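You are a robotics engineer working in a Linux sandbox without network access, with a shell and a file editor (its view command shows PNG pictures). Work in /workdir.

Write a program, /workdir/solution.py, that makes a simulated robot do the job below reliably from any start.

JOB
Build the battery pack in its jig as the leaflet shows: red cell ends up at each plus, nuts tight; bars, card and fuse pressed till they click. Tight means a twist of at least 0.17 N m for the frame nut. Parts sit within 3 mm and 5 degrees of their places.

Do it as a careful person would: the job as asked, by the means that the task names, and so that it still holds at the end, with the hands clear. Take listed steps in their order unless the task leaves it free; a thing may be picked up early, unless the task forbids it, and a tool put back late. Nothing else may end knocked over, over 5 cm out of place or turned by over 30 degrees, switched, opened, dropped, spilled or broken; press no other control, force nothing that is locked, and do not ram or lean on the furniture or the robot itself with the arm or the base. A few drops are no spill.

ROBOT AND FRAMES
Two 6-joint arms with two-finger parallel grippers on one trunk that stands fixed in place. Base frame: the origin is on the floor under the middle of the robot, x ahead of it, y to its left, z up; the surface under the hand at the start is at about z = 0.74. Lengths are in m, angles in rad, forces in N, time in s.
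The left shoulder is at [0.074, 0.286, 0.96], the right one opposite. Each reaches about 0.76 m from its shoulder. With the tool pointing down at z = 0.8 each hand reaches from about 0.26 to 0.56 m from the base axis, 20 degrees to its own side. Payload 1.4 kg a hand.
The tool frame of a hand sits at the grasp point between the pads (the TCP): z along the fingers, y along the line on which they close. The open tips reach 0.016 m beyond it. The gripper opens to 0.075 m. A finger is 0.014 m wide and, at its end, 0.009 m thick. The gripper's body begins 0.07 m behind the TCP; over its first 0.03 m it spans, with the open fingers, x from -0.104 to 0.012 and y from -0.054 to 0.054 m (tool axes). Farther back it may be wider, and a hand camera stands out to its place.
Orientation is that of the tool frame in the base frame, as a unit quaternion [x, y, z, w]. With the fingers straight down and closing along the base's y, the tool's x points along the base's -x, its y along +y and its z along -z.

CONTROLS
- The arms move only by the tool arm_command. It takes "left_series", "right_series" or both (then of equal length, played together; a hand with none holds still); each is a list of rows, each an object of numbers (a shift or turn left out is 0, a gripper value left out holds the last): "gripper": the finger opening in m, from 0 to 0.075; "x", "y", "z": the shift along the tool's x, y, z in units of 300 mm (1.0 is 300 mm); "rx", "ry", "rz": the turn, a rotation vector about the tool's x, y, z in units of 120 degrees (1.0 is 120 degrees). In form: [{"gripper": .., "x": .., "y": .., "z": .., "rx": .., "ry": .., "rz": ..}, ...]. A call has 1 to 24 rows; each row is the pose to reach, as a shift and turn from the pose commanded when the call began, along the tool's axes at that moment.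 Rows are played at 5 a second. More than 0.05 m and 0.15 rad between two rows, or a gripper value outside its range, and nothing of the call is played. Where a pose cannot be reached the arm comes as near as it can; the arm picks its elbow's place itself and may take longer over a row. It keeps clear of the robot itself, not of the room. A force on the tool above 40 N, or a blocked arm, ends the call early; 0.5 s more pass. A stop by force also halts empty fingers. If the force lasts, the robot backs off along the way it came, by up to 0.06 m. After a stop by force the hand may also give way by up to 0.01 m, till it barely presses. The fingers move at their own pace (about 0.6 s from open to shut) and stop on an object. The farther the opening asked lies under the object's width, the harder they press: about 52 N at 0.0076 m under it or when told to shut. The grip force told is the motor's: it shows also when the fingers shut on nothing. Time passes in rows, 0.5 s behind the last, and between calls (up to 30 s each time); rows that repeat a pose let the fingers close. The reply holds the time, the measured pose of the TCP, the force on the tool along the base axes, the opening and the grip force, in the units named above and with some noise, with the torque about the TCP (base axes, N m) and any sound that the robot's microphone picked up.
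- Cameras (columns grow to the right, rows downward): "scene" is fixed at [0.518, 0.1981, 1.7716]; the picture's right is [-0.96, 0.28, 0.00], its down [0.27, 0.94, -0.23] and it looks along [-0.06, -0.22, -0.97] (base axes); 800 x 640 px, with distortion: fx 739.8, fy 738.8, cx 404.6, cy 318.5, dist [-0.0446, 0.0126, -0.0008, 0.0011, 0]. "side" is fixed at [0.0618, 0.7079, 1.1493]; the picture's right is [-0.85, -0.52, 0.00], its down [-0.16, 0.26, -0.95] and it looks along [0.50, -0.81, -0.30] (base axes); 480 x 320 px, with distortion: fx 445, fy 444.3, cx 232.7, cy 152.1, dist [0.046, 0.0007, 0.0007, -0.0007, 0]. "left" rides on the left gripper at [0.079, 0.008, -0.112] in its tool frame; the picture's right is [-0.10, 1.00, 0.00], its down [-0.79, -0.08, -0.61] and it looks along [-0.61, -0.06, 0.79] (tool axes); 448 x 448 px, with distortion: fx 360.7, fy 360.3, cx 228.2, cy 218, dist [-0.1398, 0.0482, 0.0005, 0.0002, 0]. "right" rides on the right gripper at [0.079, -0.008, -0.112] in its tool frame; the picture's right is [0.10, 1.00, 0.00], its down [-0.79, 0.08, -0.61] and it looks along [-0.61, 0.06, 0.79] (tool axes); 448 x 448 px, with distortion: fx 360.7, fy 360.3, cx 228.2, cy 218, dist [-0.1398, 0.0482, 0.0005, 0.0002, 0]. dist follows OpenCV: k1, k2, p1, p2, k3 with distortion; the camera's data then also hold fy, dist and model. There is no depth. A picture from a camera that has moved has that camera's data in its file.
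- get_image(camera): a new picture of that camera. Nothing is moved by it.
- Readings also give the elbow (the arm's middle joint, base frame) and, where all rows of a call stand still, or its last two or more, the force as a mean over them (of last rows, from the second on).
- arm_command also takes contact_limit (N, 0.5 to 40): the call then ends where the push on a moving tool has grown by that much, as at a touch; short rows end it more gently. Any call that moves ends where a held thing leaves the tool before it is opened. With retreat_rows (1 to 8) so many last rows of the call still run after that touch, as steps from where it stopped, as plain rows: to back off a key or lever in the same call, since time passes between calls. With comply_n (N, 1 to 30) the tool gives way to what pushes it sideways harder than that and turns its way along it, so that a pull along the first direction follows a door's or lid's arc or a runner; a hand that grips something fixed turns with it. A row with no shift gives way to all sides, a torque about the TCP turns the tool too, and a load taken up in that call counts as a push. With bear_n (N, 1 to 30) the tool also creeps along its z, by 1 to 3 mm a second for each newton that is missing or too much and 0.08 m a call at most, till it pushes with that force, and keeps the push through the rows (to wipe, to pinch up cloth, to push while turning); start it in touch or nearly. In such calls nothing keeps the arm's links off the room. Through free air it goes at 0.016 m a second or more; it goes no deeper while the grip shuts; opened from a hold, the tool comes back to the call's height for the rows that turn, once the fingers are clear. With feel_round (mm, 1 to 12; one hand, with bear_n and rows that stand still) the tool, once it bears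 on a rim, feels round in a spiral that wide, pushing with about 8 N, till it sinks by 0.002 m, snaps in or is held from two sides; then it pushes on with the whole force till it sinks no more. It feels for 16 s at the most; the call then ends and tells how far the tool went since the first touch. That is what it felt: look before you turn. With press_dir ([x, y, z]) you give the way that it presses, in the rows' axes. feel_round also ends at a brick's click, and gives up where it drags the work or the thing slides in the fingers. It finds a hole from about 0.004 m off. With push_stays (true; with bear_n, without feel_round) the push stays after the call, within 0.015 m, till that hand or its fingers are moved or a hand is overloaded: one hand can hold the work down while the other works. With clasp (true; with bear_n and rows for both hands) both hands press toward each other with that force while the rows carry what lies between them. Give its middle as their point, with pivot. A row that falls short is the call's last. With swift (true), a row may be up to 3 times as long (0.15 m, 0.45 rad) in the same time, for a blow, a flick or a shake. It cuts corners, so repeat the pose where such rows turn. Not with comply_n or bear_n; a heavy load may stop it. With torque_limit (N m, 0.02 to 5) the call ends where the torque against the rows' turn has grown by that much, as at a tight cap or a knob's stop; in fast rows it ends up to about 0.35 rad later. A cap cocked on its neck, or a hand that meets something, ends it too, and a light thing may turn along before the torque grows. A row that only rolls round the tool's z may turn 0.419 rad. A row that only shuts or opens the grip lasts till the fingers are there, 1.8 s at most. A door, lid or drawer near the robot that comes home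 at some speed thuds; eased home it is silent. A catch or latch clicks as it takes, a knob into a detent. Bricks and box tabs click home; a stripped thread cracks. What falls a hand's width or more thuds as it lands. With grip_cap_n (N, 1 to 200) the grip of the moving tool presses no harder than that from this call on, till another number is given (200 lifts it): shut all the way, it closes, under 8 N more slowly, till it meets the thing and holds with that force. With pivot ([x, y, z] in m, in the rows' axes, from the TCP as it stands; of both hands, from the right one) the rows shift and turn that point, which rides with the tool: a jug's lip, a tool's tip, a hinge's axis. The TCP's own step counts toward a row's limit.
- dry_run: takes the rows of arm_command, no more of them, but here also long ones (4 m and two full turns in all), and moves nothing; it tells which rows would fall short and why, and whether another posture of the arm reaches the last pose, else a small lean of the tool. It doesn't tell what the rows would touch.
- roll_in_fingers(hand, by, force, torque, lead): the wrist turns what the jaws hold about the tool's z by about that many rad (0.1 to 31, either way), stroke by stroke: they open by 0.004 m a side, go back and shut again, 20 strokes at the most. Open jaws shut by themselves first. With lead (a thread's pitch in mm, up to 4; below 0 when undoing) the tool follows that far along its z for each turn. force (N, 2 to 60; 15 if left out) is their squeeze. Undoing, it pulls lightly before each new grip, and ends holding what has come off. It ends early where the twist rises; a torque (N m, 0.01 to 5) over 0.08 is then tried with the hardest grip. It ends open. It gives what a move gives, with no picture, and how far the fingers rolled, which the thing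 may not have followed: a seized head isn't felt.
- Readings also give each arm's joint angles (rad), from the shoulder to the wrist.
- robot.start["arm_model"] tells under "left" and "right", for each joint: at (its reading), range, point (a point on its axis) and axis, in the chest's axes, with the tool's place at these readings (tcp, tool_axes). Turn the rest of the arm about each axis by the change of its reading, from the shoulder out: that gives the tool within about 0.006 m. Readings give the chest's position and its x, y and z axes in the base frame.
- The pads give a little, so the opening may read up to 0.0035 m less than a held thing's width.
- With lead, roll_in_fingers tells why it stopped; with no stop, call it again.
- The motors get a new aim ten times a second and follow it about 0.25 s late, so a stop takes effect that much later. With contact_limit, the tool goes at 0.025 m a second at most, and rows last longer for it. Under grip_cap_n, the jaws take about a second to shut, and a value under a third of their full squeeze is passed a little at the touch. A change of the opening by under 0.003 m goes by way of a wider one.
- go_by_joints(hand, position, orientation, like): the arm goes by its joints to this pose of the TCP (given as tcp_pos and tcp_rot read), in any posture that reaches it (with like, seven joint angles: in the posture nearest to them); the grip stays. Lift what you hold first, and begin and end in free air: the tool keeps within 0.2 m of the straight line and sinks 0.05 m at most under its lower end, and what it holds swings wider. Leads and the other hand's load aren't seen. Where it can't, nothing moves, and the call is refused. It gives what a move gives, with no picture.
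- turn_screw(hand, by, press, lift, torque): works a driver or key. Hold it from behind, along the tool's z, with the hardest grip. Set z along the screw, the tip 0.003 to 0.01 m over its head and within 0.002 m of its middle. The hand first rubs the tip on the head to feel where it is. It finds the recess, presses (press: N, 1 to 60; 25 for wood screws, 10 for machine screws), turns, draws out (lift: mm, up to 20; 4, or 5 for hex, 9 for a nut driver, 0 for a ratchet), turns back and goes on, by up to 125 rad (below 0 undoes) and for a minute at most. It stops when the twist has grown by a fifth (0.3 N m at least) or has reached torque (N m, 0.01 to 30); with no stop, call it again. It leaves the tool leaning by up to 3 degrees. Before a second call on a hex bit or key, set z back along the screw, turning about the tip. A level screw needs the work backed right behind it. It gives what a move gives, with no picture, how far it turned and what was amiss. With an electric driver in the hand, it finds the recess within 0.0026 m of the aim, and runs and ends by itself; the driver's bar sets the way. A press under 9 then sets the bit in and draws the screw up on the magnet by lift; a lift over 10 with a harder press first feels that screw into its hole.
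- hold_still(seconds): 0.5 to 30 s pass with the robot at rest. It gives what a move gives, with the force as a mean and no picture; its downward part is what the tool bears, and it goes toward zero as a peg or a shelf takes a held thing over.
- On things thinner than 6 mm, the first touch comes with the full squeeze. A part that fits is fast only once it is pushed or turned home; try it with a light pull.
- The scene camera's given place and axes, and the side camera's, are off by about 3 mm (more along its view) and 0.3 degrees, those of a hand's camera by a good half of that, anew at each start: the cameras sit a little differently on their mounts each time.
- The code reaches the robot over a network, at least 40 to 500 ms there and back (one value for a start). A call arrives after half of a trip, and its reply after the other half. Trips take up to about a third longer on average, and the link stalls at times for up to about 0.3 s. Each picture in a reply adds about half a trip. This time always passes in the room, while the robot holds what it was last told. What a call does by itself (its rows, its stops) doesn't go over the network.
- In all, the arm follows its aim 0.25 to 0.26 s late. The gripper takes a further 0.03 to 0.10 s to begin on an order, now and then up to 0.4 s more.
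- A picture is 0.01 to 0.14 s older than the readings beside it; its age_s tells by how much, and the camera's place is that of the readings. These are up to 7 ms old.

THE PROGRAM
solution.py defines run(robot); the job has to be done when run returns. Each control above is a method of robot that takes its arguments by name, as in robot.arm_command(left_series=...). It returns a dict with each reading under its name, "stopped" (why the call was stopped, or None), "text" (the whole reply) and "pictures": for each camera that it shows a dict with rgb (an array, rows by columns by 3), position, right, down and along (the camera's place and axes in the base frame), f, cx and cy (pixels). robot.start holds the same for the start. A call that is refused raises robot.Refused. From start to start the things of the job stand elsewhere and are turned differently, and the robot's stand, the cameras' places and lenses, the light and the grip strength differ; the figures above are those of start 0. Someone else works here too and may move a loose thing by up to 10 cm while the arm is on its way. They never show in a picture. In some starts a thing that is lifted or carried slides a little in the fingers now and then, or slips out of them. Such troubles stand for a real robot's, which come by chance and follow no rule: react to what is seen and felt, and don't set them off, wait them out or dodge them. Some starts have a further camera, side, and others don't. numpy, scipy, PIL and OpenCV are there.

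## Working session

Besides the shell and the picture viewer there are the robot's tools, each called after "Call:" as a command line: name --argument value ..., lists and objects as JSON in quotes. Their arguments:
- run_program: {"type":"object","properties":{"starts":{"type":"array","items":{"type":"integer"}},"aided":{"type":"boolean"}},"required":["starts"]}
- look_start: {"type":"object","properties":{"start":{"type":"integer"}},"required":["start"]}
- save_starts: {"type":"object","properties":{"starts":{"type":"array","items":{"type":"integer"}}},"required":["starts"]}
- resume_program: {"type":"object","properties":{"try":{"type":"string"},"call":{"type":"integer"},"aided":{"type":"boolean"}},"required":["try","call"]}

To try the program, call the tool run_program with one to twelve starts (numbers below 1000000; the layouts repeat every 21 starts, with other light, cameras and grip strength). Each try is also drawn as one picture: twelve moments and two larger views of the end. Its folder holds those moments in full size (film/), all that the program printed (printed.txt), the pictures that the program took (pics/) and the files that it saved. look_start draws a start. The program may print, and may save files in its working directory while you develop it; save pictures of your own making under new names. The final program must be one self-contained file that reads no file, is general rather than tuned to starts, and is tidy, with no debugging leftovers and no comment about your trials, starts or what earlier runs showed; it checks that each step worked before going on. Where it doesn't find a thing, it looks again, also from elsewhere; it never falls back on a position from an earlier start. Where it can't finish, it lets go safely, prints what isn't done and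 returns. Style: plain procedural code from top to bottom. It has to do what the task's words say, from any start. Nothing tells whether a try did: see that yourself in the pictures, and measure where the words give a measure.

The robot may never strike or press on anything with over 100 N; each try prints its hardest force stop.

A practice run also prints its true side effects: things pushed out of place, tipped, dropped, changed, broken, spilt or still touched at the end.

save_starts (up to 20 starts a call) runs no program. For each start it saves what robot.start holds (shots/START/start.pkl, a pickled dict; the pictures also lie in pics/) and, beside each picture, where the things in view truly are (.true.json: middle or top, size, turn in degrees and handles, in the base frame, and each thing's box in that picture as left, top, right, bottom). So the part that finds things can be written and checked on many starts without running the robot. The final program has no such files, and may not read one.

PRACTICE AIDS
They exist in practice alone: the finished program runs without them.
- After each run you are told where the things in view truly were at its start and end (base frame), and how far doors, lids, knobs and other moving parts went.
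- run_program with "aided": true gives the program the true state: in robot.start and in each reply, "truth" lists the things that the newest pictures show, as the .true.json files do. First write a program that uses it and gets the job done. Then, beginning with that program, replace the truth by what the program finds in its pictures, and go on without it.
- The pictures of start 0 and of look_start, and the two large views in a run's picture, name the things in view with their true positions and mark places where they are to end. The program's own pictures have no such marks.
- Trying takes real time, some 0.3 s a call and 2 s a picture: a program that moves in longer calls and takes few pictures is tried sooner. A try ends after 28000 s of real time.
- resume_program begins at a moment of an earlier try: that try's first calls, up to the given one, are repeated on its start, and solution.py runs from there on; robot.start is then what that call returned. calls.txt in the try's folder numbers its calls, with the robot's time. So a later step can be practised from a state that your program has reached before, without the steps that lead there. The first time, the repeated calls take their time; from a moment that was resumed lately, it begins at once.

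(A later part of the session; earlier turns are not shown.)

```bash
cd /workdir; cat src/f_plan.py src/g_move.py
```

```text
# ---------------------------------------------------------------- grasps

PAD = 9
PADS = (0, 0, PAD)
HOVER = 40
SLACK = 3
BAR_GRIPS = [(0, 16, (0, -8, 8), (15, 12, 17.5)), (1, 40, (0, -3.5, 3.5), (15, 11, 5))]
CELL_GRIP = (0, 18, (0, -2, 2), (57, 50))
# For each kind: the axis that the fingers close along, the width there, and where the pads
# may lie along the other level axis and along z, the best first.
GRIPS = {
    "holder": [(0, 56.5, (0, -15, 15, -30, 30, -50, 50), (11, 14))],
    "frame": [(0, 30.5, (0, -20, 20, -45, 45, -70, 70, -100, 100), (9, 11.5))],
    "plus cell": [CELL_GRIP],
    "minus cell": [CELL_GRIP],
    "nut": [(0, 23, (0,), (11, 13, 4.5))],
    "blue bar": BAR_GRIPS,
    "yellow bar": [(0, 16, (0, -12, 12, -28, 28), (15, 12, 17.5))],
    "red bar": BAR_GRIPS,
    "card": [(1, 60, (0, -3, 3, -6, 6, -7, 7), (30, 34, 24))],
    "fuse": [(1, 29, (0, -3, 3, -5.2, 5.2, -7.4, 7.4, -9.3, 9.3), (22, 26))],
}


@cache
def symmetries(kind):
    """The turns about a part's z that leave it the same."""
    count = 24 if is_round(kind) else 2 if kind.endswith(("bar", "fuse")) else 1
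    return np.array([pose(turn=(0, 0, 2 * np.pi * k / count)) for k in range(count)])


def hand_skin():
    """Points over a hand that grips nothing, and opens by SLACK a side: x, y, z, the way they
    move as it opens, and how much room they need (0 to 2)."""
    rows = []
    fingers = [(lattice(x, (-0.5 * side, (thick + SLACK) * side), z), side, piece // 2)
               for side in BOTH for piece, (x, thick, z) in enumerate(FINGER_BLOCKS)]
    for block, side, need in fingers + [(block, 0, 2) for block in BODY]:
        sizes = [length(block[-1] - block[-1 - step]) for step in (4, 2, 1)]
        shares = lattice(*[np.linspace(0, 1, int(size / (6.5, 11, 18)[need]) + 2) for size in sizes])
        shares = shares[((shares == 0) | (shares == 1)).any(1)]
        points = np.where(lattice((0, 1), (0, 1), (0, 1)), shares[:, None], 1 - shares[:, None]).prod(2) @ block
        rows += [(*point, side, need) for point in points]
    return np.array(rows, np.float32)


SKIN = hand_skin()
PAD_FACE = lattice(evenly(-7, 7, 1), [0], evenly(2, TIP, 1))
# The corners of a hand that come nearest to the table.
OUTPOSTS = np.float32([(-7, 0, TIP), (7, 0, TIP), (-30.5, 0, 5), (-49, 0, -11), (-104, 0, -46.5), (88, 0, -104), (102, 0, -123)])


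def hand_points(tools, widths):
    tools = np.float32(tools)
    opening = np.float32(widths)[:, None] / 2 * tools[:, :3, 1]
    return SKIN[:, :3] @ tools[:, :3, :3].transpose(0, 2, 1) + tools[:, None, :3, 3] + opening[:, None] * SKIN[:, 3, None]


@cache
def grips_of(kind):
    """All the poses of a hand on a part, with their widths and how poorly they hold."""
    rows = []
    for rank, (axis, width, alongs, heights) in enumerate(GRIPS[kind]):
        for sign in BOTH if len(symmetries(kind)) == 1 else (1,):
            closing = sign * np.eye(3)[axis]
            upright = pose_of_axes([np.cross(closing, (0, 0, -1)), closing, (0, 0, -1)], 0)
            for angle, along, height in lattice(np.arange(0, 360, 5) * DEG, alongs, heights):
                pads = pose(along * np.eye(3)[1 - axis] + (0, 0, height), closing * angle) @ upright
                cost = 2 * rank + 3 * abs(along) / max(max(alongs), 10) + abs(height - heights[0]) / 8
                rows.append((pads @ pose((0, 0, -PAD)), width, cost))
    tools, widths, costs = map(np.array, zip(*rows))
    solids = shape_of(kind).solids
    body = hand_points(tools, widths)[:, SKIN[:, 3] == 0].reshape(-1, 3)
    free = ~np.any([is_inside(solid, body, 8).reshape(len(tools), -1).any(1) for solid in solids], 0)
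    touch = np.array([is_inside(solids[0], apply(tool, PAD_FACE), 0).mean() for tool in tools])
    free &= touch > 0.22 * touch.max()
    return Record(tools=tools[free], widths=widths[free], costs=np.float32(costs[free]))


def room_around(*left_out):
    """Height maps of everything but these parts, each with a wider margin than the one before."""
    things = [thing for thing in known(*left_out) if thing.parent.kind != "arm"]
    heights = np.maximum(height_map(things), world.strangers)
    heights[:world.top.any(1).argmax() - 4] -= 50
    return np.array([cv2.dilate(heights, cv2.getStructuringElement(cv2.MORPH_ELLIPSE, (2 * cells + 1,) * 2)) + above
                     for cells, above in ((0, 0.8), (1, 0.8), (2, 1.5), (4, 6), (8, 14))])


def crowding(tools, widths, room):
    """A cost for how near the hand comes to things at each pose; infinite where it would touch them."""
    costs, need = np.zeros(len(tools)), np.int32(SKIN[:, 4])
    for start in range(0, len(tools), 100):
        batch = slice(start, start + 100)
        points = hand_points(tools[batch], widths[batch])
        rows, columns = map_cells(points)
        cells = np.ravel_multi_index((need, rows, columns), room.shape)
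        for level, cost in ((2, 0.5), (1, 2.5), (0, np.inf)):
            costs[batch][(room[level:].ravel()[cells] > points[..., 2] - float(table_level())).any(1)] = cost
    return costs


def body_room(tools):
    """How far ahead of the robot's base axis the whole hand stays."""
    return (tools[..., 0, :3] @ np.vstack(BODY).T).min(-1) + tools[..., 0, 3]


def strain(arm, tools, caution=1.0):
    """A cost for how near its limits the arm is at each pose; infinite beyond them."""
    joints = joints_to_reach(arm, tools)
    slack = np.minimum(joints - arm.limits[0], arm.limits[1] - joints).min(-1)
    elbow = arm.bends[2] + arm.signs[2] * (joints[..., 2] - arm.at[2])
    cost = 4 * np.exp(-slack / 0.15) + 3 * np.exp((0.25 - elbow) / 0.3) + np.maximum(180 - body_room(tools), 0) / 12
    return np.where((slack > 0.07 * caution - 0.045) & (elbow > 0.25 * caution) & (body_room(tools) > 115 * caution), cost, np.inf)


# ---------------------------------------------------------------- planning a part's way

REGRASP = 7
STROKE_STEP = 0.14


def station(thing, place, room, lift=HOVER):
    """A place of a part, with the cost of each way to hold it there (by arm, equal turn and grip)."""
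    tools = (place @ symmetries(thing.kind))[:, None] @ thing.grips.tools
    pitch = np.arctan2(-tools[..., 2, 0], -tools[..., 2, 2])
    use = (np.abs(tools[..., 2, 1]) < 0.3) & (pitch > -42 * DEG) & (pitch < 77 * DEG)
    corners = OUTPOSTS @ tools[use][:, :3, :3].transpose(0, 2, 1) + tools[use][:, None, :3, 3]
    use[use] = (room[0][map_cells(corners)] < corners[..., 2] - table_level()).all(1)
    costs = np.full((len(world.arms), *use.shape), np.inf, np.float32)
    for row, arm in zip(costs, world.arms):
        row[use] = np.maximum(strain(arm, tools[use]), strain(arm, raised(tools[use], lift)))
    return Record(place=place, costs=costs + np.float32((pitch / DEG - 10) / 30) ** 2, checked=False)


def check_room(thing, stop, room):
    """Adds to a station's costs how near the hand comes to other things."""
    turns, grips = np.nonzero(np.isfinite(stop.costs).any(0))
    tools = stop.place @ symmetries(thing.kind)[turns] @ thing.grips.tools[grips]
    stop.costs[:, turns, grips] += crowding(tools, thing.grips.widths[grips], room)
    stop.checked = True
    return stop


def is_as_usual(thing):
    """Tells if a part stands upright or lies in its usual way."""
    usual = resting(thing.shape, RESTS[thing.kind][0])[2, :3]
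    return where(thing)[2, 2] > 0.8 or (where(thing) @ symmetries(thing.kind))[:, 2, :3].dot(usual).max() > 0.8


def free_spots(thing, turn, room):
    """Poses in which a part that is turned so may be put down for a new grasp."""
    spots = []
    taken = (room[3] > 7) | (cv2.erode(world.top, np.ones((15, 15), np.uint8)) == 0)
    rest = resting(thing.shape, turn)
    corners = apply(rest, np.vstack(thing.shape.corners))
    sole = lattice(*[evenly(low - 6, high + 6, 6) for low, high in zip(corners.min(0)[:2], corners.max(0)[:2])], [0])
    centres = lattice(np.arange(260, 620, 20), np.arange(-400, 401, 20), [table_level()])
    for yaw in np.arange(0, 2 * np.pi / (len(symmetries(thing.kind)) if rest[2, 2] > 0.9 else 1) - 0.01, 15 * DEG):
        spin = pose(turn=(0, 0, yaw))
        free = centres[~taken[map_cells(centres[:, None] + apply(spin, sole))].any(1)]
        while len(free):
            spots.append(pose(free[0]) @ spin @ rest)
            free = free[length(free - free[0]) > (50 if is_round(thing.kind) and rest[2, 2] > 0.9 else 70)]
    return spots


def best_way(thing, start, spots, goal):
    """The cheapest way from station to station: its cost and its legs as (from, to, arm, grip)."""
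    stops = [goal, *spots]
    costs = np.array([stop.costs.min(1) for stop in stops])
    onward, holding = np.r_[0, np.full(len(spots), np.inf)], []
    for _ in range(4 if spots else 1):
        table = costs + np.float32(onward)[:, None, None]
        holding.append((table.min(0) + thing.grips.costs, table.argmin(0)))
        onward = np.r_[0, (costs[1:] + holding[-1][0]).min((1, 2)) + REGRASP]
    legs, total = [], (start.costs.min(1) + holding[-1][0]).min()
    while start is not goal and np.isfinite(total):
        value, following = holding.pop()
        arm, grip = np.unravel_index((start.costs.min(1) + value).argmin(), value.shape)
        legs.append((start, stops[following[arm, grip]], arm, grip))
        start = legs[-1][1]
    return total, legs


def is_in_reach(arm, tool):
    """Asks the robot about poses near its body, which the arm's model doesn't cover."""
    if body_room(tool) > 195:
        return True
    joints = np.linspace(joints_for(arm, arm.read), joints_to_reach(arm, tool), 5)[1:]
    return is_allowed(arm, [chain(arm, angles)[0] for angles in joints])


def hold_at(thing, stop, arm, grip):
    """The part's pose at a station, in the one of its equal turns that suits this grip."""
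    return stop.place @ symmetries(thing.kind)[stop.costs[arm, :, grip].argmin()]


def plan(thing, seat, by_table):
    """The first leg of a part's best way to its seat, or None."""
    thing.grips, room = grips_of(thing.kind), room_around(thing)
    start = check_room(thing, station(thing, where(thing), room), room)
    goal = check_room(thing, station(thing, where(first(seat.base)) @ seat.local, room, seat.depth + 20), room)
    turns = RESTS[thing.kind][:1 if is_as_usual(thing) else 2] if by_table else []
    spots = [station(thing, spot, room) for turn in turns for spot in free_spots(thing, turn, room)]
    for _ in range(400):
        cost, legs = best_way(thing, start, spots, goal)
        if not legs:
            break
        if [check_room(thing, stop, room) for _, stop, _, _ in legs if not stop.checked]:
            continue
        blocked = [(stop, arm, grip) for *ends, arm, grip in legs for stop in ends
                   if not is_in_reach(world.arms[arm], hold_at(thing, stop, arm, grip) @ thing.grips.tools[grip])]
        if not blocked:
            _, stop, arm, grip = legs[0]
            turn = np.linalg.inv(start.place) @ hold_at(thing, start, arm, grip)
            base = first(seat.base) if stop is goal else world.table
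            end = np.linalg.inv(where(base)) @ hold_at(thing, stop, arm, grip) @ np.linalg.inv(turn)
            spot = spot_on(base, end, seat.depth, seat.rest) if stop is goal else spot_on(base, end)
            return Record(cost=cost, thing=thing, arm=world.arms[arm], grip=turn @ thing.grips.tools[grip],
                          width=thing.grips.widths[grip], spot=spot, legs=legs)
        for stop, arm, grip in blocked:
            tools = (stop.place @ symmetries(thing.kind))[:, None] @ thing.grips.tools
            tool = hold_at(thing, stop, arm, grip) @ thing.grips.tools[grip]
            alike = (tools[..., :3, :3] * tool[:3, :3]).sum((-1, -2)) > 2.99
            stop.costs[arm][alike & (body_room(tools) < body_room(tool) + 1)] = np.inf
    return None


def choose_leg(things, seat):
    """The best next move toward a seat of any of these parts; the wider searches are made only where needed."""
    legs = []
    for by_table, enough in ((False, 11), (True, np.inf)):
        legs += filter(None, (plan(thing, seat, by_table) for thing in things))
        if any(leg.cost < enough for leg in legs):
            return min(legs, key=lambda leg: leg.cost)
    return None


def spare_spot(arm):
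    """Where a hand can put down what it holds, as it holds it."""
    thing, room = arm.held, room_around()
    if thing.kind == "card":
        return spot_on(first("card rack"), homes_of(thing)[0][1], 12.6, 5)
    places = np.array([spot @ equal for turn in RESTS[thing.kind] for spot in free_spots(thing, turn, room)
                       for equal in symmetries(thing.kind)])
    tools = places @ np.linalg.inv(thing.local)
    costs = strain(arm, tools) + length(tools[:, :3, 3] - where(arm)[:3, 3]) / 200 + 3 * tools[:, 2, 2] - places[:, 2, 2]
    for index in np.argsort(costs)[:min(np.isfinite(costs).sum(), 200)]:
        if np.isfinite(crowding(tools[[index]], [thing.width], room)[0]):
            return spot_on(world.table, np.linalg.inv(where(world.table)) @ places[index])
    raise Trouble(f"there is no room to put the {thing.kind} down")


def ways_onto(thing, room):
    """Poses of a shut hand with its tips on top of a part, and their costs for each arm."""
    body = apply(where(thing), thing.shape.corners[0])
    top = np.r_[body[body[:, 2] > body[:, 2].max() - 3].mean(0)[:2], body[:, 2].max()]
    angles = lattice(np.arange(-180, 180, 10), np.arange(-20, 65, 10))
    tools = np.array([pointing_down(top, yaw, pitch) @ pose((-7 * np.sign(pitch), 0, -TIP)) for yaw, pitch in angles * DEG])
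    near = crowding(raised(tools, 1), np.zeros(len(tools)), room) + (angles[:, 1] / 15) ** 2
    return tools, np.array([near + np.maximum(strain(arm, tools), strain(arm, raised(tools, HOVER))) for arm in world.arms])


def plan_press(thing):
    """The arm that presses on a part, and its pose on it."""
    tools, costs = ways_onto(thing, room_around(thing))
    arm, way = np.unravel_index(costs.argmin(), costs.shape)
    if np.isinf(costs[arm, way]):
        raise Trouble(f"the {thing.kind} cannot be pressed")
    return world.arms[arm], np.linalg.inv(where(thing)) @ tools[way]


def round_nut(nut, yaws):
    """The poses of a hand that has a nut between its pads, at these yaws."""
    return np.array([pointing_down(where(nut)[:3, 3] + (0, 0, 11 + PAD), yaw) for yaw in yaws])


def plan_strokes(nut):
    """The arm that can turn a nut farthest in one stroke, and the yaws along that stroke."""
    yaws = np.arange(0, -10, -STROKE_STEP)
    tools = round_nut(nut, yaws)
    costs = np.array([strain(arm, tools) for arm in world.arms])
    for count in (23, 19, 15, 11, 7):
        worst = np.lib.stride_tricks.sliding_window_view(costs, count, 1).max(-1)
        arm, begin = np.unravel_index(worst.argmin(), worst.shape)
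        if worst[arm, begin] < 2.5 + 25 / count and is_in_reach(world.arms[arm], min(tools[begin:][:count], key=body_room)):
            return world.arms[arm], yaws[begin:][:count]
    raise Trouble("the nut cannot be turned")


def shifts_to_grip(thing, room):
    """The straight shifts on the table that bring a part nearer to a place where it can be gripped, the best first."""
    place, points = where(thing), thing.shape.edges[::4, :3]
    sole = apply(place, points - 3 * np.sign(points - thing.shape.middle))
    across = np.arange(-340, 341, 20)
    shifts = lattice(np.arange(-160, 81, 20), across, [0])
    ends = map_cells(sole + shifts[:, None])
    free = ((room[2][ends] < 3) & (cv2.erode(world.top, np.ones((21, 21), np.uint8))[ends] > 0)).all(1)
    costs = np.full(len(shifts), 1e3, np.float32)
    for k in np.flatnonzero(free):
        grip = check_room(thing, station(thing, pose(shifts[k]) @ place, room), room).costs.min()
        costs[k] = min(grip + max(sole[:, 0].mean() + shifts[k, 0] - 480, 0) / 15, 1e3)
    for _ in range(40):
        onward = cv2.erode(costs.reshape(-1, len(across)), cv2.getStructuringElement(cv2.MORPH_CROSS, (3, 3)))
        costs[free] = np.minimum(costs, onward.ravel() + 2)[free]
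    for k in np.argsort(costs + length(shifts) / 60):
        if costs[k] < 1e3 and 15 < length(shifts[k]) < 130:
            if room[0][map_cells(sole + np.linspace(0.15, 1, 20)[:, None, None] * shifts[k])].max() < 3:
                yield shifts[k]


def shifts_to_topple(thing):
    """The shifts of its top that tip a long part from its side onto its underside, or from its head onto a side."""
    across, _, up = (where(thing)[:3, :3].T * (1, 1, 0))
    return [-15 * up] if length(up) > 0.7 else [15 * across, -15 * across]


def plan_drag(thing):
    """The arm, its pose on a part, and the shift by which it slides the part or tips it over."""
    room = room_around(thing)
    tools, costs = ways_onto(thing, room)
    usable = np.isfinite(costs).any(0) & (tools[:, 2, 3] < table_level() + 50)
    tools, costs = tools[usable], costs[:, usable]
    toppled = where(thing)[2, 2] < 0.5 and thing.kind.endswith(("bar", "frame"))
    for shift in [] if not usable.any() else shifts_to_topple(thing) if toppled else shifts_to_grip(thing, room):
        near = [crowding(pose(share * shift) @ tools, np.zeros(len(tools)), room) for share in np.linspace(0.1, 1, 7)]
        total = costs + np.max(near, 0) + [strain(arm, pose(shift) @ tools) for arm in world.arms]
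        arm, way = np.unravel_index(total.argmin(), total.shape)
        if np.isfinite(total[arm, way]):
            return world.arms[arm], np.linalg.inv(where(thing)) @ tools[way], shift * (1 + 8 / length(shift))
    raise Trouble(f"the {thing.kind} cannot be reached")

# ---------------------------------------------------------------- moving

ROW_UNITS = np.repeat([300, 120 * DEG], 3)
STIFFNESS = 1000 * np.array([400, 400, 400, 20, 18, 9])  # of the joints, in N mm a rad


def act(control, **arguments):
    """Calls the robot and takes in its readings."""
    reply = getattr(world.robot, control)(**arguments)
    for arm in world.arms:
        note_pose(arm, read_pose(reply, arm.name))
        arm.gap = 1000 * reply[arm.name + "_finger_gap"]
        arm.force, arm.moment = np.array(reply[arm.name + "_wrist_force"]), 1000 * np.array(reply[arm.name + "_moment"])
    heard = reply["text"].partition("heard:")[2].split("\n")[0]
    world.clicks += heard.count("snap") + heard.count("click") - heard.count("pop")
    return reply


def rows_for(origin, readings):
    return [dict(zip(("x", "y", "z", "rx", "ry", "rz"), map(float, offset(origin, reading) / ROW_UNITS)))
            for reading in readings]


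def play(arm, readings, gap=None, told=None, **options):
    """Moves a hand through poses that are given as the robot reads them. A hand under load is not
    where it was last told to be."""
    origins = [arm.read if told is None else told, *readings]
    for start in range(0, len(readings), 24):
        rows = rows_for(origins[start], readings[start:start + 24])
        if gap is not None:
            rows[0]["gripper"] = float(np.clip(gap, 0, 75)) / 1000
        reply = act("arm_command", **{arm.name + "_series": rows}, **options)
        if reply["stopped"]:
            break
    return reply


def between(start, end, step=35.0, turn=0.12):
    """Poses in a straight line after start and up to end."""
    motion = offset(start, end)
    count = int(max(length(motion[:3]) / step, length(motion[3:]) / turn)) + 1
    return [moved(start, motion * (k + 1) / count) for k in range(count)]


def go(arm, target, step=35.0, gap=None, **options):
    """Moves a hand straight to where it truly is at the target."""
    goal = reading_for(arm, target)
    return play(arm, between(arm.read, goal, step) + [goal], gap, **options)


def check_hold(arm):
    if arm.held and arm.gap < arm.held.width - 5:
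        raise Trouble(f"the {arm.held.kind} slipped out of the fingers")


def check_move(arm, reply):
    check_hold(arm)
    if reply["stopped"]:
        raise Trouble(f"the {arm.name} arm was stopped: {reply['stopped']}")


def servo(arm, target, within, turn=0.012, tries=4):
    """Corrects a hand till its grasp point, or the foot of what it holds, is at the target.
    The joints stick a little, so the wrist is left alone once it is near enough."""
    point = arm.held.local[:3, 3] if arm.held else np.zeros(3)
    for _ in range(tries):
        shift = apply(target, point) - apply(where(arm), point)
        if length(offset(where(arm), target)[3:]) > turn or length(shift) > 6:
            goal = reading_for(arm, target)
        elif length(shift * (1, 1, 0.6)) > within:
            joints = joints_for(arm, arm.read)
            motions = chain(arm, joints)[1][:, :3]
            joints[:3] += np.linalg.solve(motions[:3] + np.cross(motions[3:].T, apply(arm.read, point)).T, shift)
            goal = chain(arm, joints)[0]
        else:
            break
        check_move(arm, play(arm, between(arm.read, goal, 10) + [goal]))


def spaced(arm, joints, step, turn):
    """Read poses along a path of joint angles, as far apart as a row may be."""
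    poses = [chain(arm, angles)[0] for angles in joints]
    motions = np.array([offset(a, b) for a, b in zip(poses, poses[1:])])
    rows = np.r_[0, np.cumsum(np.maximum(length(motions[:, :3]) / step, length(motions[:, 3:]) / turn))]
    shares = np.linspace(0, 1, int(rows[-1]) + 3)[1:]
    marks = rows[-1] * np.minimum(shares * 1.1, 0.5 + shares / 2)
    return [chain(arm, angles)[0] for angles in np.transpose([np.interp(marks, rows, angle) for angle in joints.T])]


def park_pose(arm):
    return pointing_down((200, arm.side * 520, 980), arm.side * 50 * DEG)


def path_depth(arm, joints, room):
    """How deep the hand and its load come into the room that other things need."""
    reads = np.array([chain(arm, angles)[0] for angles in joints])
    tools = np.array([locate_hand(arm, read)[0] for read in reads])
    points = hand_points(tools, np.full(len(tools), max(arm.gap, 30)))
    if arm.held:
        load = apply(arm.held.local, arm.held.shape.edges[::3, :3])
        points = np.hstack([points, [apply(tool, load) for tool in tools]])
    body = np.minimum(body_room(reads[[0, -1]]).min(), 170) - body_room(reads)[reads[:, 2, 3] < 930].min(initial=999)
    return max((room[map_cells(points)] + table_level() - points[..., 2]).max(), body - 3)


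def route(arm, target):
    """Joint angles that lead up, over everything and down to the target, by the lowest clear way."""
    start, room = where(arm), room_around()[-1]
    ends = [joints_for(arm, arm.read), joints_to_reach(arm, target)]
    drawn_in = joints_for(arm, pointing_down((330, arm.side * 300, 940)))
    shares, ways = np.linspace(0, 1, 41)[:, None], []
    for lift, pull in sorted(lattice(np.arange(0, 141, 20), (0, 0.3, 0.6, 1)), key=lambda way: way @ (1, 150)):
        level = min(start[2, 3], target[2, 3]) + lift
        up, down = (joints_to_reach(arm, np.array([raised(end, share * max(0, level - end[2, 3])) for share in shares[::4, 0]]))
                    for end in (start, target))
        over = up[-1] + shares * (down[-1] - up[-1])
        over[:, 1:5] += pull * np.sin(np.pi * shares) * (drawn_in - over)[:, 1:5]
        over = np.clip(over, *(arm.limits + [[0.02], [-0.02]]))
        ways.append((path_depth(arm, over, room), np.vstack([ends[0], up[1:-1], over, down[-2:0:-1], ends[1]])))
        if ways[-1][0] <= 0:
            break
    return min(ways, key=lambda way: way[0])[1]


def sweep(arm, joints, gap=None):
    check_move(arm, play(arm, spaced(arm, joints, *((28, 0.11) if arm.held else (40, 0.125))), gap))


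def park(arm):
    if length(where(arm)[:3, 3] - park_pose(arm)[:3, 3]) > 100:
        sweep(arm, route(arm, park_pose(arm)))


def travel(arm, target, gap=None):
    """Takes a hand to a pose in free air, with the other one out of the way."""
    for other in world.arms:
        if other is not arm:
            park(other)
    sweep(arm, route(arm, target), gap)


def set_fingers(arm, gap):
    return play(arm, [arm.read] * 3, gap)


def lower(arm, depth):
    """Sinks a hand slowly till it touches, or by this much."""
    goal = reading_for(arm, raised(where(arm), -depth))
    play(arm, between(arm.read, goal, 1.3), contact_limit=5)
    check_hold(arm)


def is_allowed(arm, readings):
    """Asks the robot if it would go to the last of these poses, and not stop short of its own body."""
    text = world.robot.dry_run(**{arm.name + "_series": rows_for(arm.read, readings)})["text"]
    return f"{len(readings)} (" not in text or f"row {len(readings)}: the arm would meet the other arm" in text


def ease_off(arm):
    """Takes back the push that a hand keeps up. The load on its soft joints tells where it is told to be."""
    for _ in range(3):
        if length(arm.force) > 4:
            joints = joints_for(arm, arm.read)
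            torques = np.r_[arm.force, arm.moment + np.cross(arm.read[:3, 3], arm.force)] @ chain(arm, joints)[1]
            told = chain(arm, joints - torques / STIFFNESS)[0]
            play(arm, between(told, arm.read, 10, 0.06) + [arm.read], told=told)


def bear_down(arm, force, shifts=np.zeros((10, 3)), **options):
    """Presses straight down with this force while the hand goes through these shifts, and eases off."""
    down = [-float(part) for part in where(arm)[2, :3]]
    play(arm, [pose(shift) @ arm.read for shift in shifts], bear_n=force, press_dir=down, **options)
    ease_off(arm)
    unsettle(arm)
    check_hold(arm)
```

```bash
cd /workdir; cat src/j_skills.py; cat dev/hooks.py dev/run1.py
```

```text
# ---------------------------------------------------------------- handling a part

JOLTED = np.array([1, 1, 1.5, 0.03, 0.03, 0.02])
# Where to aim, try by try, across and along the holder.
AIMS = np.array([(0, 0), (-1.3, 0), (1.3, 0), (0, 1.2), (0, -1.2), (-2.6, 0), (2.6, 0), (-1.3, 1.2), (1.3, -1.2),
                 (-1.3, -1.2), (1.3, 1.2), (-4, 0), (4, 0), (0, 0)])
# The parts that are lowered again and again till they go in; the others feel for their way.
# A slanted hand slides ahead as it touches, so the thin ones are aimed a little short.
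PECKS = {"plus cell": AIMS[[0, 0, 1, 2, 3, 4]], "minus cell": AIMS[[0, 0, 1, 2, 3, 4]],
         "card": AIMS - (0.7, 0), "fuse": AIMS - (0.7, 0)}
# The path on which the holder is slid over the jig's rim.
ZIGZAG = np.c_[6 * np.sin(np.arange(1, 25) * np.pi / 4), np.minimum(7, 10 * np.sin(np.arange(1, 25) * np.pi / 24)), np.zeros(24)]
NUT_GAP = 40
# The squeeze (N) and the twist (N m) with which a nut is run down, and with which it is tightened.
RUNNING, TIGHTENING = (15, 0.11), (36, 0.26)
ROCKING = np.outer([0] * 8 + [3, 6, 6, 3, 0, -3, -6, -6, -3, 0, 0], (1, 0, 0))


def look_at(arm, thing, doubt):
    loosen(thing, doubt)
    look(arm)


def approach(arm, thing, tool, gap):
    """Brings a hand over a pose on a part, and makes sure that the part is still there."""
    before = where(thing)
    travel(arm, raised(before @ tool, HOVER), gap)
    look_at(arm, thing, NUDGED * (1 if thing.parent is world.table else 0.2))
    if thing.found and thing.seen is False:
        lose(thing)
    shift = offset(before, where(thing))
    if not thing.found or length(shift[:3]) > 10 or length(shift[3:]) > 0.25:
        raise Trouble(f"the {thing.kind} is not where it was")
    servo(arm, raised(where(thing) @ tool, 20), 2.5, 0.03)
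    look(arm)


def lift(arm, height=HOVER):
    check_move(arm, go(arm, raised(where(arm), height), 15))


def pull_out(arm, holder):
    """Draws a part gently out of the pack, and lets go of it if the pack would come along."""
    thing = arm.held
    if play(arm, between(arm.read, raised(arm.read, 7), 0.7), contact_limit=3)["stopped"]:
        leave_on(arm, holder)
        set_fingers(arm, thing.width + 2 * SLACK)
        for seat in world.seats:
            seat.presses = 0
        raise Trouble(f"the {thing.kind} is stuck in the pack")


def pick(leg):
    arm, thing, wider = leg.arm, leg.thing, np.array([8, 4, 0])
    costs = crowding(np.array([where(thing) @ leg.grip] * 3), leg.width + wider, room_around(thing))
    gap = leg.width + 2 * SLACK + wider[np.minimum(costs, 9).argmin()]
    approach(arm, thing, leg.grip, gap)
    servo(arm, where(thing) @ leg.grip, 0.8)
    miss = offset(where(thing) @ leg.grip, where(arm)) * (1, 0, 1, 0, 1, 0)
    set_fingers(arm, 0)
    if abs(arm.gap + 1.5 - leg.width) > 3.5:
        set_fingers(arm, gap)
        lose(thing)
        raise Trouble(f"the fingers missed the {thing.kind}")
    base = thing.parent
    lean = 0.012 if base is world.table else 0.025
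    settle(thing, arm, np.linalg.inv(moved(leg.grip, miss)), [0.5, 0.15, 0.5, 0.01, lean, 0.01], PADS)
    arm.held, thing.width, thing.not_at = thing, leg.width, []
    if base.kind == "holder":
        pull_out(arm, base)
    lift(arm)


def hand_over(arm, spot, height, aim=(0, 0)):
    """The pose of a hand that holds its part so high over a spot."""
    return pose((*where(spot.base)[:2, :2] @ aim, height)) @ pose_of(spot) @ np.linalg.inv(arm.held.local)


def line_up(arm, spot, aim):
    """Brings the held part to just over its spot, going by the hand's camera."""
    thing = arm.held
    if spot.base.kind == "holder":
        loosen(spot.base, IN_PLAY)
    look(arm)
    if not np.isfinite(strain(arm, hand_over(arm, spot, 0), 0.4)) or not thing.seen:
        raise Trouble(f"the {thing.kind} has shifted too far in the fingers")
    servo(arm, hand_over(arm, spot, spot.depth + 5, aim), 1.5)
    look(arm)
    servo(arm, hand_over(arm, spot, spot.depth + 2.5, aim), 0.6, 0.008, 5)


def standing_out(thing, spot):
    """How high the part's highest-riding end stands above its place."""
    corners = np.vstack(thing.shape.corners) * (not is_round(thing.kind))
    return (apply(where(thing), corners) - apply(pose_of(spot), corners))[:, 2].max()


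def is_in(thing, spot, height):
    return standing_out(thing, spot) < height and length(where(thing)[:2, 3] - pose_of(spot)[:2, 3]) < 4.5


def feel_way(arm, spot):
    """Slides the held part about on the rim of its spot, with a light push, till it drops in."""
    if arm.held.kind != "holder":
        bear_down(arm, 8, feel_round=4)
        return
    for way in 1, -1, 1:
        if standing_out(arm.held, spot) > 2.2:
            bear_down(arm, 4, way * ZIGZAG @ pose_of(spot)[:3, :3].T)


def sink_in(arm, spot):
    """Lowers the held part into a spot, and aims anew where it stays on the rim."""
    thing, clicks = arm.held, world.clicks
    # A cell's foot can be seen only while it is above its neighbours.
    entry = 70 if thing.kind.endswith("cell") and np.isfinite(strain(arm, hand_over(arm, spot, 70))) else spot.depth + 20
    travel(arm, hand_over(arm, spot, entry))
    for aim in PECKS.get(thing.kind, AIMS[:5]):
        line_up(arm, spot, aim)
        lower(arm, spot.depth + 3)
        if standing_out(thing, spot) > 1.5:
            lower(arm, standing_out(thing, spot))
        if standing_out(thing, spot) > spot.rest and thing.kind not in PECKS:
            feel_way(arm, spot)
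        look(arm)
        if is_in(thing, spot, spot.rest) or world.clicks > clicks:
            return
        lift(arm, (entry if entry == 70 else spot.depth + 8) - standing_out(thing, spot))
    raise Trouble(f"the {thing.kind} does not go into its place")


def leave_on(arm, base):
    thing, arm.held = arm.held, None
    settle(thing, base, np.linalg.inv(where(base)) @ where(thing), JOLTED)


def let_go(arm, spot):
    thing = arm.held
    ease_off(arm)
    leave_on(arm, spot.base)
    if spot.base is world.table:
        settle(thing, spot.base, spot.local, NUDGED)
    set_fingers(arm, thing.width + 2 * SLACK)
    unsettle(arm)
    lift(arm, 25)
    look(arm)


def put_down(arm, spot):
    if spot.depth:
        sink_in(arm, spot)
    else:
        travel(arm, hand_over(arm, spot, 20))
        look(arm)
        servo(arm, hand_over(arm, spot, 5), 2.5)
        lower(arm, 6)
    let_go(arm, spot)


def stroke(arm, nut, angles, squeeze, twist):
    """Grips a nut, turns it clockwise through these angles and lets go. Tells what stopped the turn."""
    axis, start = pose(where(nut)[:3, 3]), where(arm)
    path = [axis @ pose((0, 0, -0.3 * angle), (0, 0, -angle)) @ np.linalg.inv(axis) @ start for angle in angles]
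    reply = play(arm, [arm.read] + [reading_for(arm, tool) for tool in path], 0, grip_cap_n=squeeze, torque_limit=twist)
    play(arm, [arm.read], NUT_GAP, grip_cap_n=200)
    unsettle(arm)
    return reply["stopped"] or ""


def swing(arm, nut, yaws, end):
    """Turns an open hand round a nut to one of these yaws, and looks at it."""
    tools = round_nut(nut, yaws)
    now = (tools[:, :3, 0] @ where(arm)[:3, 0]).argmax()
    steps = np.linspace(now, end, abs(end - now) // 2 + 2).round().astype(int)
    check_move(arm, play(arm, [reading_for(arm, tools[k]) for k in steps[1:]], swift=True))
    look_at(arm, nut, [0.3, 0.3, 0.6, 0.005, 0.005, 0])


def tighten(nut, spot):
    """Runs down a nut that sits on its post with a light grip, and then tightens it slowly with a firm one."""
    arm, yaws = plan_strokes(nut)
    entry = strain(arm, raised(round_nut(nut, yaws), HOVER)).argmin()
    approach(arm, nut, np.linalg.inv(where(nut)) @ round_nut(nut, yaws)[entry], NUT_GAP)
    servo(arm, round_nut(nut, yaws)[entry], 1.5)
    for end in len(yaws) - 1, len(yaws) // 2, 0:
        swing(arm, nut, yaws, end)
    down = tight = False
    for _ in range(450 // len(yaws)):
        if tight or not is_in(nut, spot, spot.rest):
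            break
        servo(arm, round_nut(nut, yaws)[0], 1.2, 0.02, 2)
        stop = stroke(arm, nut, 0.02 * np.arange(1, 24), *TIGHTENING) if down else stroke(arm, nut, yaws[0] - yaws[1:], *RUNNING)
        swing(arm, nut, yaws, 0)
        tight = down and ("torque" in stop or "twist" in stop) and is_in(nut, spot, 2)
        down = bool(stop) or not down and is_in(nut, spot, 0)
    swing(arm, nut, yaws, entry)
    lift(arm)
    return tight


def thumb(thing):
    """Presses on a part with the shut fingers, and rocks it across the holder."""
    arm, tool = plan_press(thing)
    approach(arm, thing, tool, 0)
    servo(arm, raised(where(thing) @ tool, 3), 0.7)
    clicks = world.clicks
    lower(arm, 8)
    if world.clicks == clicks:
        bear_down(arm, 25, ROCKING @ where(thing)[:3, :3].T)
    lift(arm, 25)
    look_at(arm, thing, JOLTED)


def install(arm, seat, spot):
    """Puts the held part in its seat."""
    thing, seat.clicks_before = arm.held, world.clicks
    sink_in(arm, spot)
    if seat.clicks and world.clicks == seat.clicks_before:
        bear_down(arm, 20, feel_round=3)
    seat.part, seat.spot, seat.presses = thing, spot, 0
    let_go(arm, spot)


def is_waiting(seat):
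    """Tells if a part sits in its seat, and has only to be made fast. A nut is never taken off again."""
    thing = seat.part
    return bool(thing) and thing.found and is_in(thing, seat.spot, seat.rest) and (seat.presses < 4 or thing.kind == "nut")


def fasten(seat):
    """Screws or presses home the part that sits in a seat."""
    thing = seat.part
    seat.presses += 1

    def is_home():
        return thing.seen is not False and is_in(thing, seat.spot, 2.5) and world.clicks >= seat.clicks_before + seat.clicks

    if thing.kind != "nut" and not is_home():
        thumb(thing)
    if thing.kind == "nut" and not tighten(thing, seat.spot) or not is_home():
        raise Trouble(f"the {thing.kind} is not fast in its place")
    settle(thing, seat.spot.base, seat.spot.local, [1, 1, 0.3, 0.005, 0.005, 0.005])
    seat.done = True


def drag(thing):
    """Presses on a part that no grasp can take, and slides it to where there is more room and reach."""
    arm, tool, shift = plan_drag(thing)
    approach(arm, thing, tool, 0)
    servo(arm, raised(where(thing) @ tool, 3), 1.5)
    lower(arm, 8)
    start = where(arm)
    bear_down(arm, 6, np.linspace(0, 1, 24)[:, None] * (reading_for(arm, pose(shift) @ start) - arm.read)[:3, 3])
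    went = (where(arm) - start)[:3, 3] * (1, 1, 0)
    settle(thing, world.table, np.linalg.inv(where(world.table)) @ pose(went) @ where(thing), 2 * NUDGED)
    lift(arm, 25)
    shot = look(arm)
    if where(thing)[2, 2] < 0.5 or not thing.seen:
        thing.seen = None
        search_all(shot, [thing], None, [1.05])


def clear_hands():
    """After a trouble: sets down what a hand still holds, and takes the hands up."""
    for arm in world.arms:
        for _ in range(2):
            if arm.held and arm.gap > arm.held.width - 5:
                try:
                    lift(arm, 25)
                    put_down(arm, spare_spot(arm))
                except (Trouble, world.robot.Refused) as trouble:
                    print(trouble)
        if arm.held:
            thing = arm.held
            if arm.gap > thing.width - 5:
                go(arm, raised(where(arm), table_level() - where(arm)[2, 3]), 3, contact_limit=5)
            leave_on(arm, world.table)
            lose(thing)
            set_fingers(arm, thing.width + 2 * SLACK)
        if where(arm)[2, 3] < table_level() + 130:
            go(arm, raised(where(arm), HOVER), 15)


def advance(seat):
    """Takes the next step toward filling a seat."""
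    if is_waiting(seat):
        fasten(seat)
        return
    survey()
    things = [thing for thing in known() if thing.kind == seat.kind and is_loose(thing)]
    if is_waiting(seat):
        return
    if not things:
        raise Trouble(f"no {seat.kind} is to be seen")
    leg = choose_leg(things, seat)
    if leg is None:
        drag(things[0])
        return
    pick(leg)
    if leg.spot.base is world.table:
        put_down(leg.arm, leg.spot)
    else:
        install(leg.arm, seat, leg.spot)


def fill_seat(seat):
    for _ in range(18):
        try:
            advance(seat)
        except (Trouble, world.robot.Refused) as trouble:
            print(trouble)
            clear_hands()
        if seat.done:
            return True
    return False
import pickle,os,time,traceback
from PIL import Image
np.set_printoptions(linewidth=200,suppress=True,precision=2)
D=Record(n=0,t=0,t0=time.time(),pics=0,cap=3300)
import builtins
LOG=open('log.txt','a',buffering=1)
def print(*a,**k): builtins.print(*a,**{**k,'file':LOG})
def say(*a): print(*a); builtins.print(*a)
def fmt(v): return '['+' '.join(f'{x:.1f}' for x in v)+']'
def six(v): return fmt(np.asarray(v)*[1,1,1,57.3,57.3,57.3])
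class Spy:
    def __init__(s,r): s.r=r; s.start=r.start; s.Refused=r.Refused
    def __getattr__(s,name):
        f=getattr(s.r,name)
        def g(**k):
            if time.time()-D.t0>D.cap: raise SystemError('real-time cap')
            r=f(**k); D.n+=1
            if 'time' in r:
                D.t=r['time']; h=k.get('hand') or ('left' if 'left_series' in k else 'right'); rows=k.get(h+'_series',[])
                std=('time','left','right','chest')
                extra=[l for l in r['text'].split('\n') if not l.startswith(std) or 'hand' in l[:12]]
                last=[rows[-1].get(c,0)*300 for c in 'xyz'] if rows else []
                a=[x for x in world.arms if x.name==h][0]
                print(f"  {D.n} t{D.t:.0f} {name[:4]} {h[0]} n{len(rows)} d{fmt(a.read[:3,:3]@last) if rows else ''} got{fmt(read_pose(r,h)[:3,3]-a.read[:3,3])} F{fmt(r[h+'_wrist_force'])}{' Mz%.2f G%.0f'%(r[h+'_moment'][2],r[h+'_grasp_force']) if 'torque_limit' in k or 'grip_cap_n' in k else ''} gap{r[h+'_finger_gap']*1000:.1f}",{a:b for a,b in k.items() if 'series' not in a} or '',r['stopped'] or '',*extra)
            elif name=='dry_run': print(' ',D.n,'dry',r['text'][:100])
            return r
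        return g
def draw(shot,s=2):
    im=cv2.resize(np.uint8(shot.rgb),None,fx=s,fy=s,interpolation=cv2.INTER_CUBIC)
    pl=placed(known())
    if pl:
        sg=in_sight(shot,where(shot.camera),pl,pl)
        for p in pixels_of(shot,sg.edges[:,:3]): cv2.circle(im,tuple(np.round(((p+.5)*s-.5)*16).astype(int)),9,(255,0,255),-1,cv2.LINE_AA,4)
    return im
def state():
    return {k:v for k,v in world.__dict__.items() if k not in('robot','last')}
def slim():
    for t in world.things: t.__dict__.pop('grips',None); t.__dict__.pop('result',None)
def checkpoint(extra=None):
    slim(); pickle.dump((state(),D.n,extra),open(f'ck{D.n:04d}.pkl','wb')); print('CHECKPOINT',D.n,f'real {time.time()-D.t0:.0f}s')
_develop=develop
def develop(picture,camera):
    shapes=[t.__dict__.pop('shape') for t in world.things]; slim()
    pickle.dump((picture,camera,state()),open(f'p{D.n:04d}.pkl','wb'))
    for t,s in zip(world.things,shapes): t.shape=s
    return _develop(picture,camera)
_look=look
def look(arm):
    before=where(arm); loc=[t.local for t in world.things]
    shot=_look(arm); out=[]
    for t,l in zip(world.things,loc):
        if t.found and t.seen is not None:
            d=offset(l,t.local); big=length(d[:3])>.4 or t is arm.held
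            if big or not t.seen: out.append(f"{t.kind}{'' if t.seen else '!!'} {t.result.support:.2f}/{t.result.colour:.2f}"+(six(d) if big else '') if t.result else t.kind+'!!none')
    print(f'  {D.n} look {arm.name[0]} hand',six(offset(before,where(arm))),' '.join(out))
    return shot
_pick=pick
def pick(leg):
    pit=lambda M:round(np.arctan2(-M[2,0],-M[2,2])/DEG)
    print(f"PICK {leg.thing.kind} {leg.arm.name} at{fmt(where(leg.thing)[:3,3])} cost {leg.cost:.1f} legs {len(leg.legs)} pitch {pit(where(leg.thing)@leg.grip)}/{pit(pose_of(leg.spot)@leg.grip)} pad{fmt(apply(leg.grip,(0,0,PAD)))}")
    return _pick(leg)
def restore(robot,path):
    st,D.n,extra=pickle.load(open(path,'rb')); world.__dict__.update(st); world.robot=robot
    for t in world.things: t.shape=shape_of(t.kind)
    for s,n in zip(world.seats,leaflet_steps()): s.__dict__.update({k:v for k,v in n.__dict__.items() if k not in ('part','done')})
    return extra
def rel(thing,spot):
    d=offset(pose_of(spot),where(thing)); R=where(spot.base)[:3,:3].T
    return fmt(R@(where(thing)[:3,3]-pose_of(spot)[:3,3]))+fmt(R@pose_of(spot)[:3,:3]@d[3:]*57.3)
_in=is_in
def is_in(thing,spot,h):
    v=_in(thing,spot,h)
    if getattr(D,'lastin',None)==(D.n,v): return v
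    D.lastin=(D.n,v); print(f'      in? {v} {thing.kind} out {standing_out(thing,spot):.1f}',rel(thing,spot)); return v
def traced(name):
    f=globals()[name]
    def g(arm,*a,**o):
        t=arm.held if getattr(D,'held',None) is arm.held else None
        b=t and rel(t,D.spot); f(arm,*a,**o)
        if t: print('      '+name,t.kind,b.split(']')[0]+'] ->',rel(t,D.spot))
    globals()[name]=g
traced('lower'); traced('bear_down')
_lu=line_up
def line_up(arm,spot,aim): D.spot=spot; D.held=arm.held; print('    AIM',fmt(aim)); return _lu(arm,spot,aim)
_pd0=put_down
def put_down(arm,spot): D.spot=spot; D.held=arm.held; print('PUT',arm.held.kind,fmt(pose_of(spot)[:3,3])); return _pd0(arm,spot)
_pp=plan_press
def plan_press(thing):
    w=_pp(thing); M=where(thing)@w[1]; print('THUMB',thing.kind,w[0].name,'z',M[:3,2],'x',M[:3,0]); return w
_sd=slide_doubt
def slide_doubt(shot,thing):
    d=_sd(shot,thing)
    if d[0]>.5: print('      SLID',thing.kind,d[0])
    return d
_ch=clear_hands
def clear_hands(): print('CLEAR HANDS'); _ch()
_pd=plan_drag
def plan_drag(thing):
    w=_pd(thing); M=where(thing)@w[1]; print('DRAG',thing.kind,w[0].name,fmt(where(thing)[:3,3]),'shift',fmt(w[2]),'z',M[:3,2],'x',M[:3,0]); return w
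_lose=lose
def lose(thing): print('LOSE',thing.kind,fmt(where(thing)[:3,3])); _lose(thing)
_search=search
def search(shot,thing,turns,least):
    _search(shot,thing,turns,least)
    if D.n>8: print('   search',thing.kind,least,thing.seen,[(round(r[0],2),fmt((where(r[1])@r[2])[:3,3]),round(r[2][2,2],1)) for r in world.last[:2]])
def strip_test(nut):
    arm,yaws=plan_strokes(nut)
    approach(arm,nut,np.linalg.inv(where(nut))@round_nut(nut,yaws)[3],NUT_GAP)
    for sq,tw in ((10,4),(15,4),(22,4),(36,.4),(36,.6),(36,4),(60,4)):
        swing(arm,nut,yaws,3); servo(arm,round_nut(nut,yaws)[3],1.2); print('STRIP',sq); stroke(arm,nut,.025*np.arange(1,24),sq,tw)
    lift(arm)
def run(robot):
    robot=Spy(robot); D.cap=4000; out=[]; k=int(os.getcwd().split('start')[-1])
    try:
        set_up(robot); get_bearings()
        print([(t.kind,t.found) for t in world.things if not t.found])
        for i,seat in enumerate(world.seats):
            t=D.t; ok=fill_seat(seat); out.append(f"{seat.kind[:4]}{'' if ok else ' FAILED'} {D.t-t:.0f}"); print('SEAT',out[-1],f'real {time.time()-D.t0:.0f}')
            if not ok and i<12: break
            if i==10 and k==106: strip_test(seat.part)
        [park(a) for a in world.arms]; look_from_above()
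    except SystemError: out.append('CAP')
    except Exception: traceback.print_exc(file=__import__('sys').stdout)
    say(', '.join(out),f'real {time.time()-D.t0:.0f}')
```

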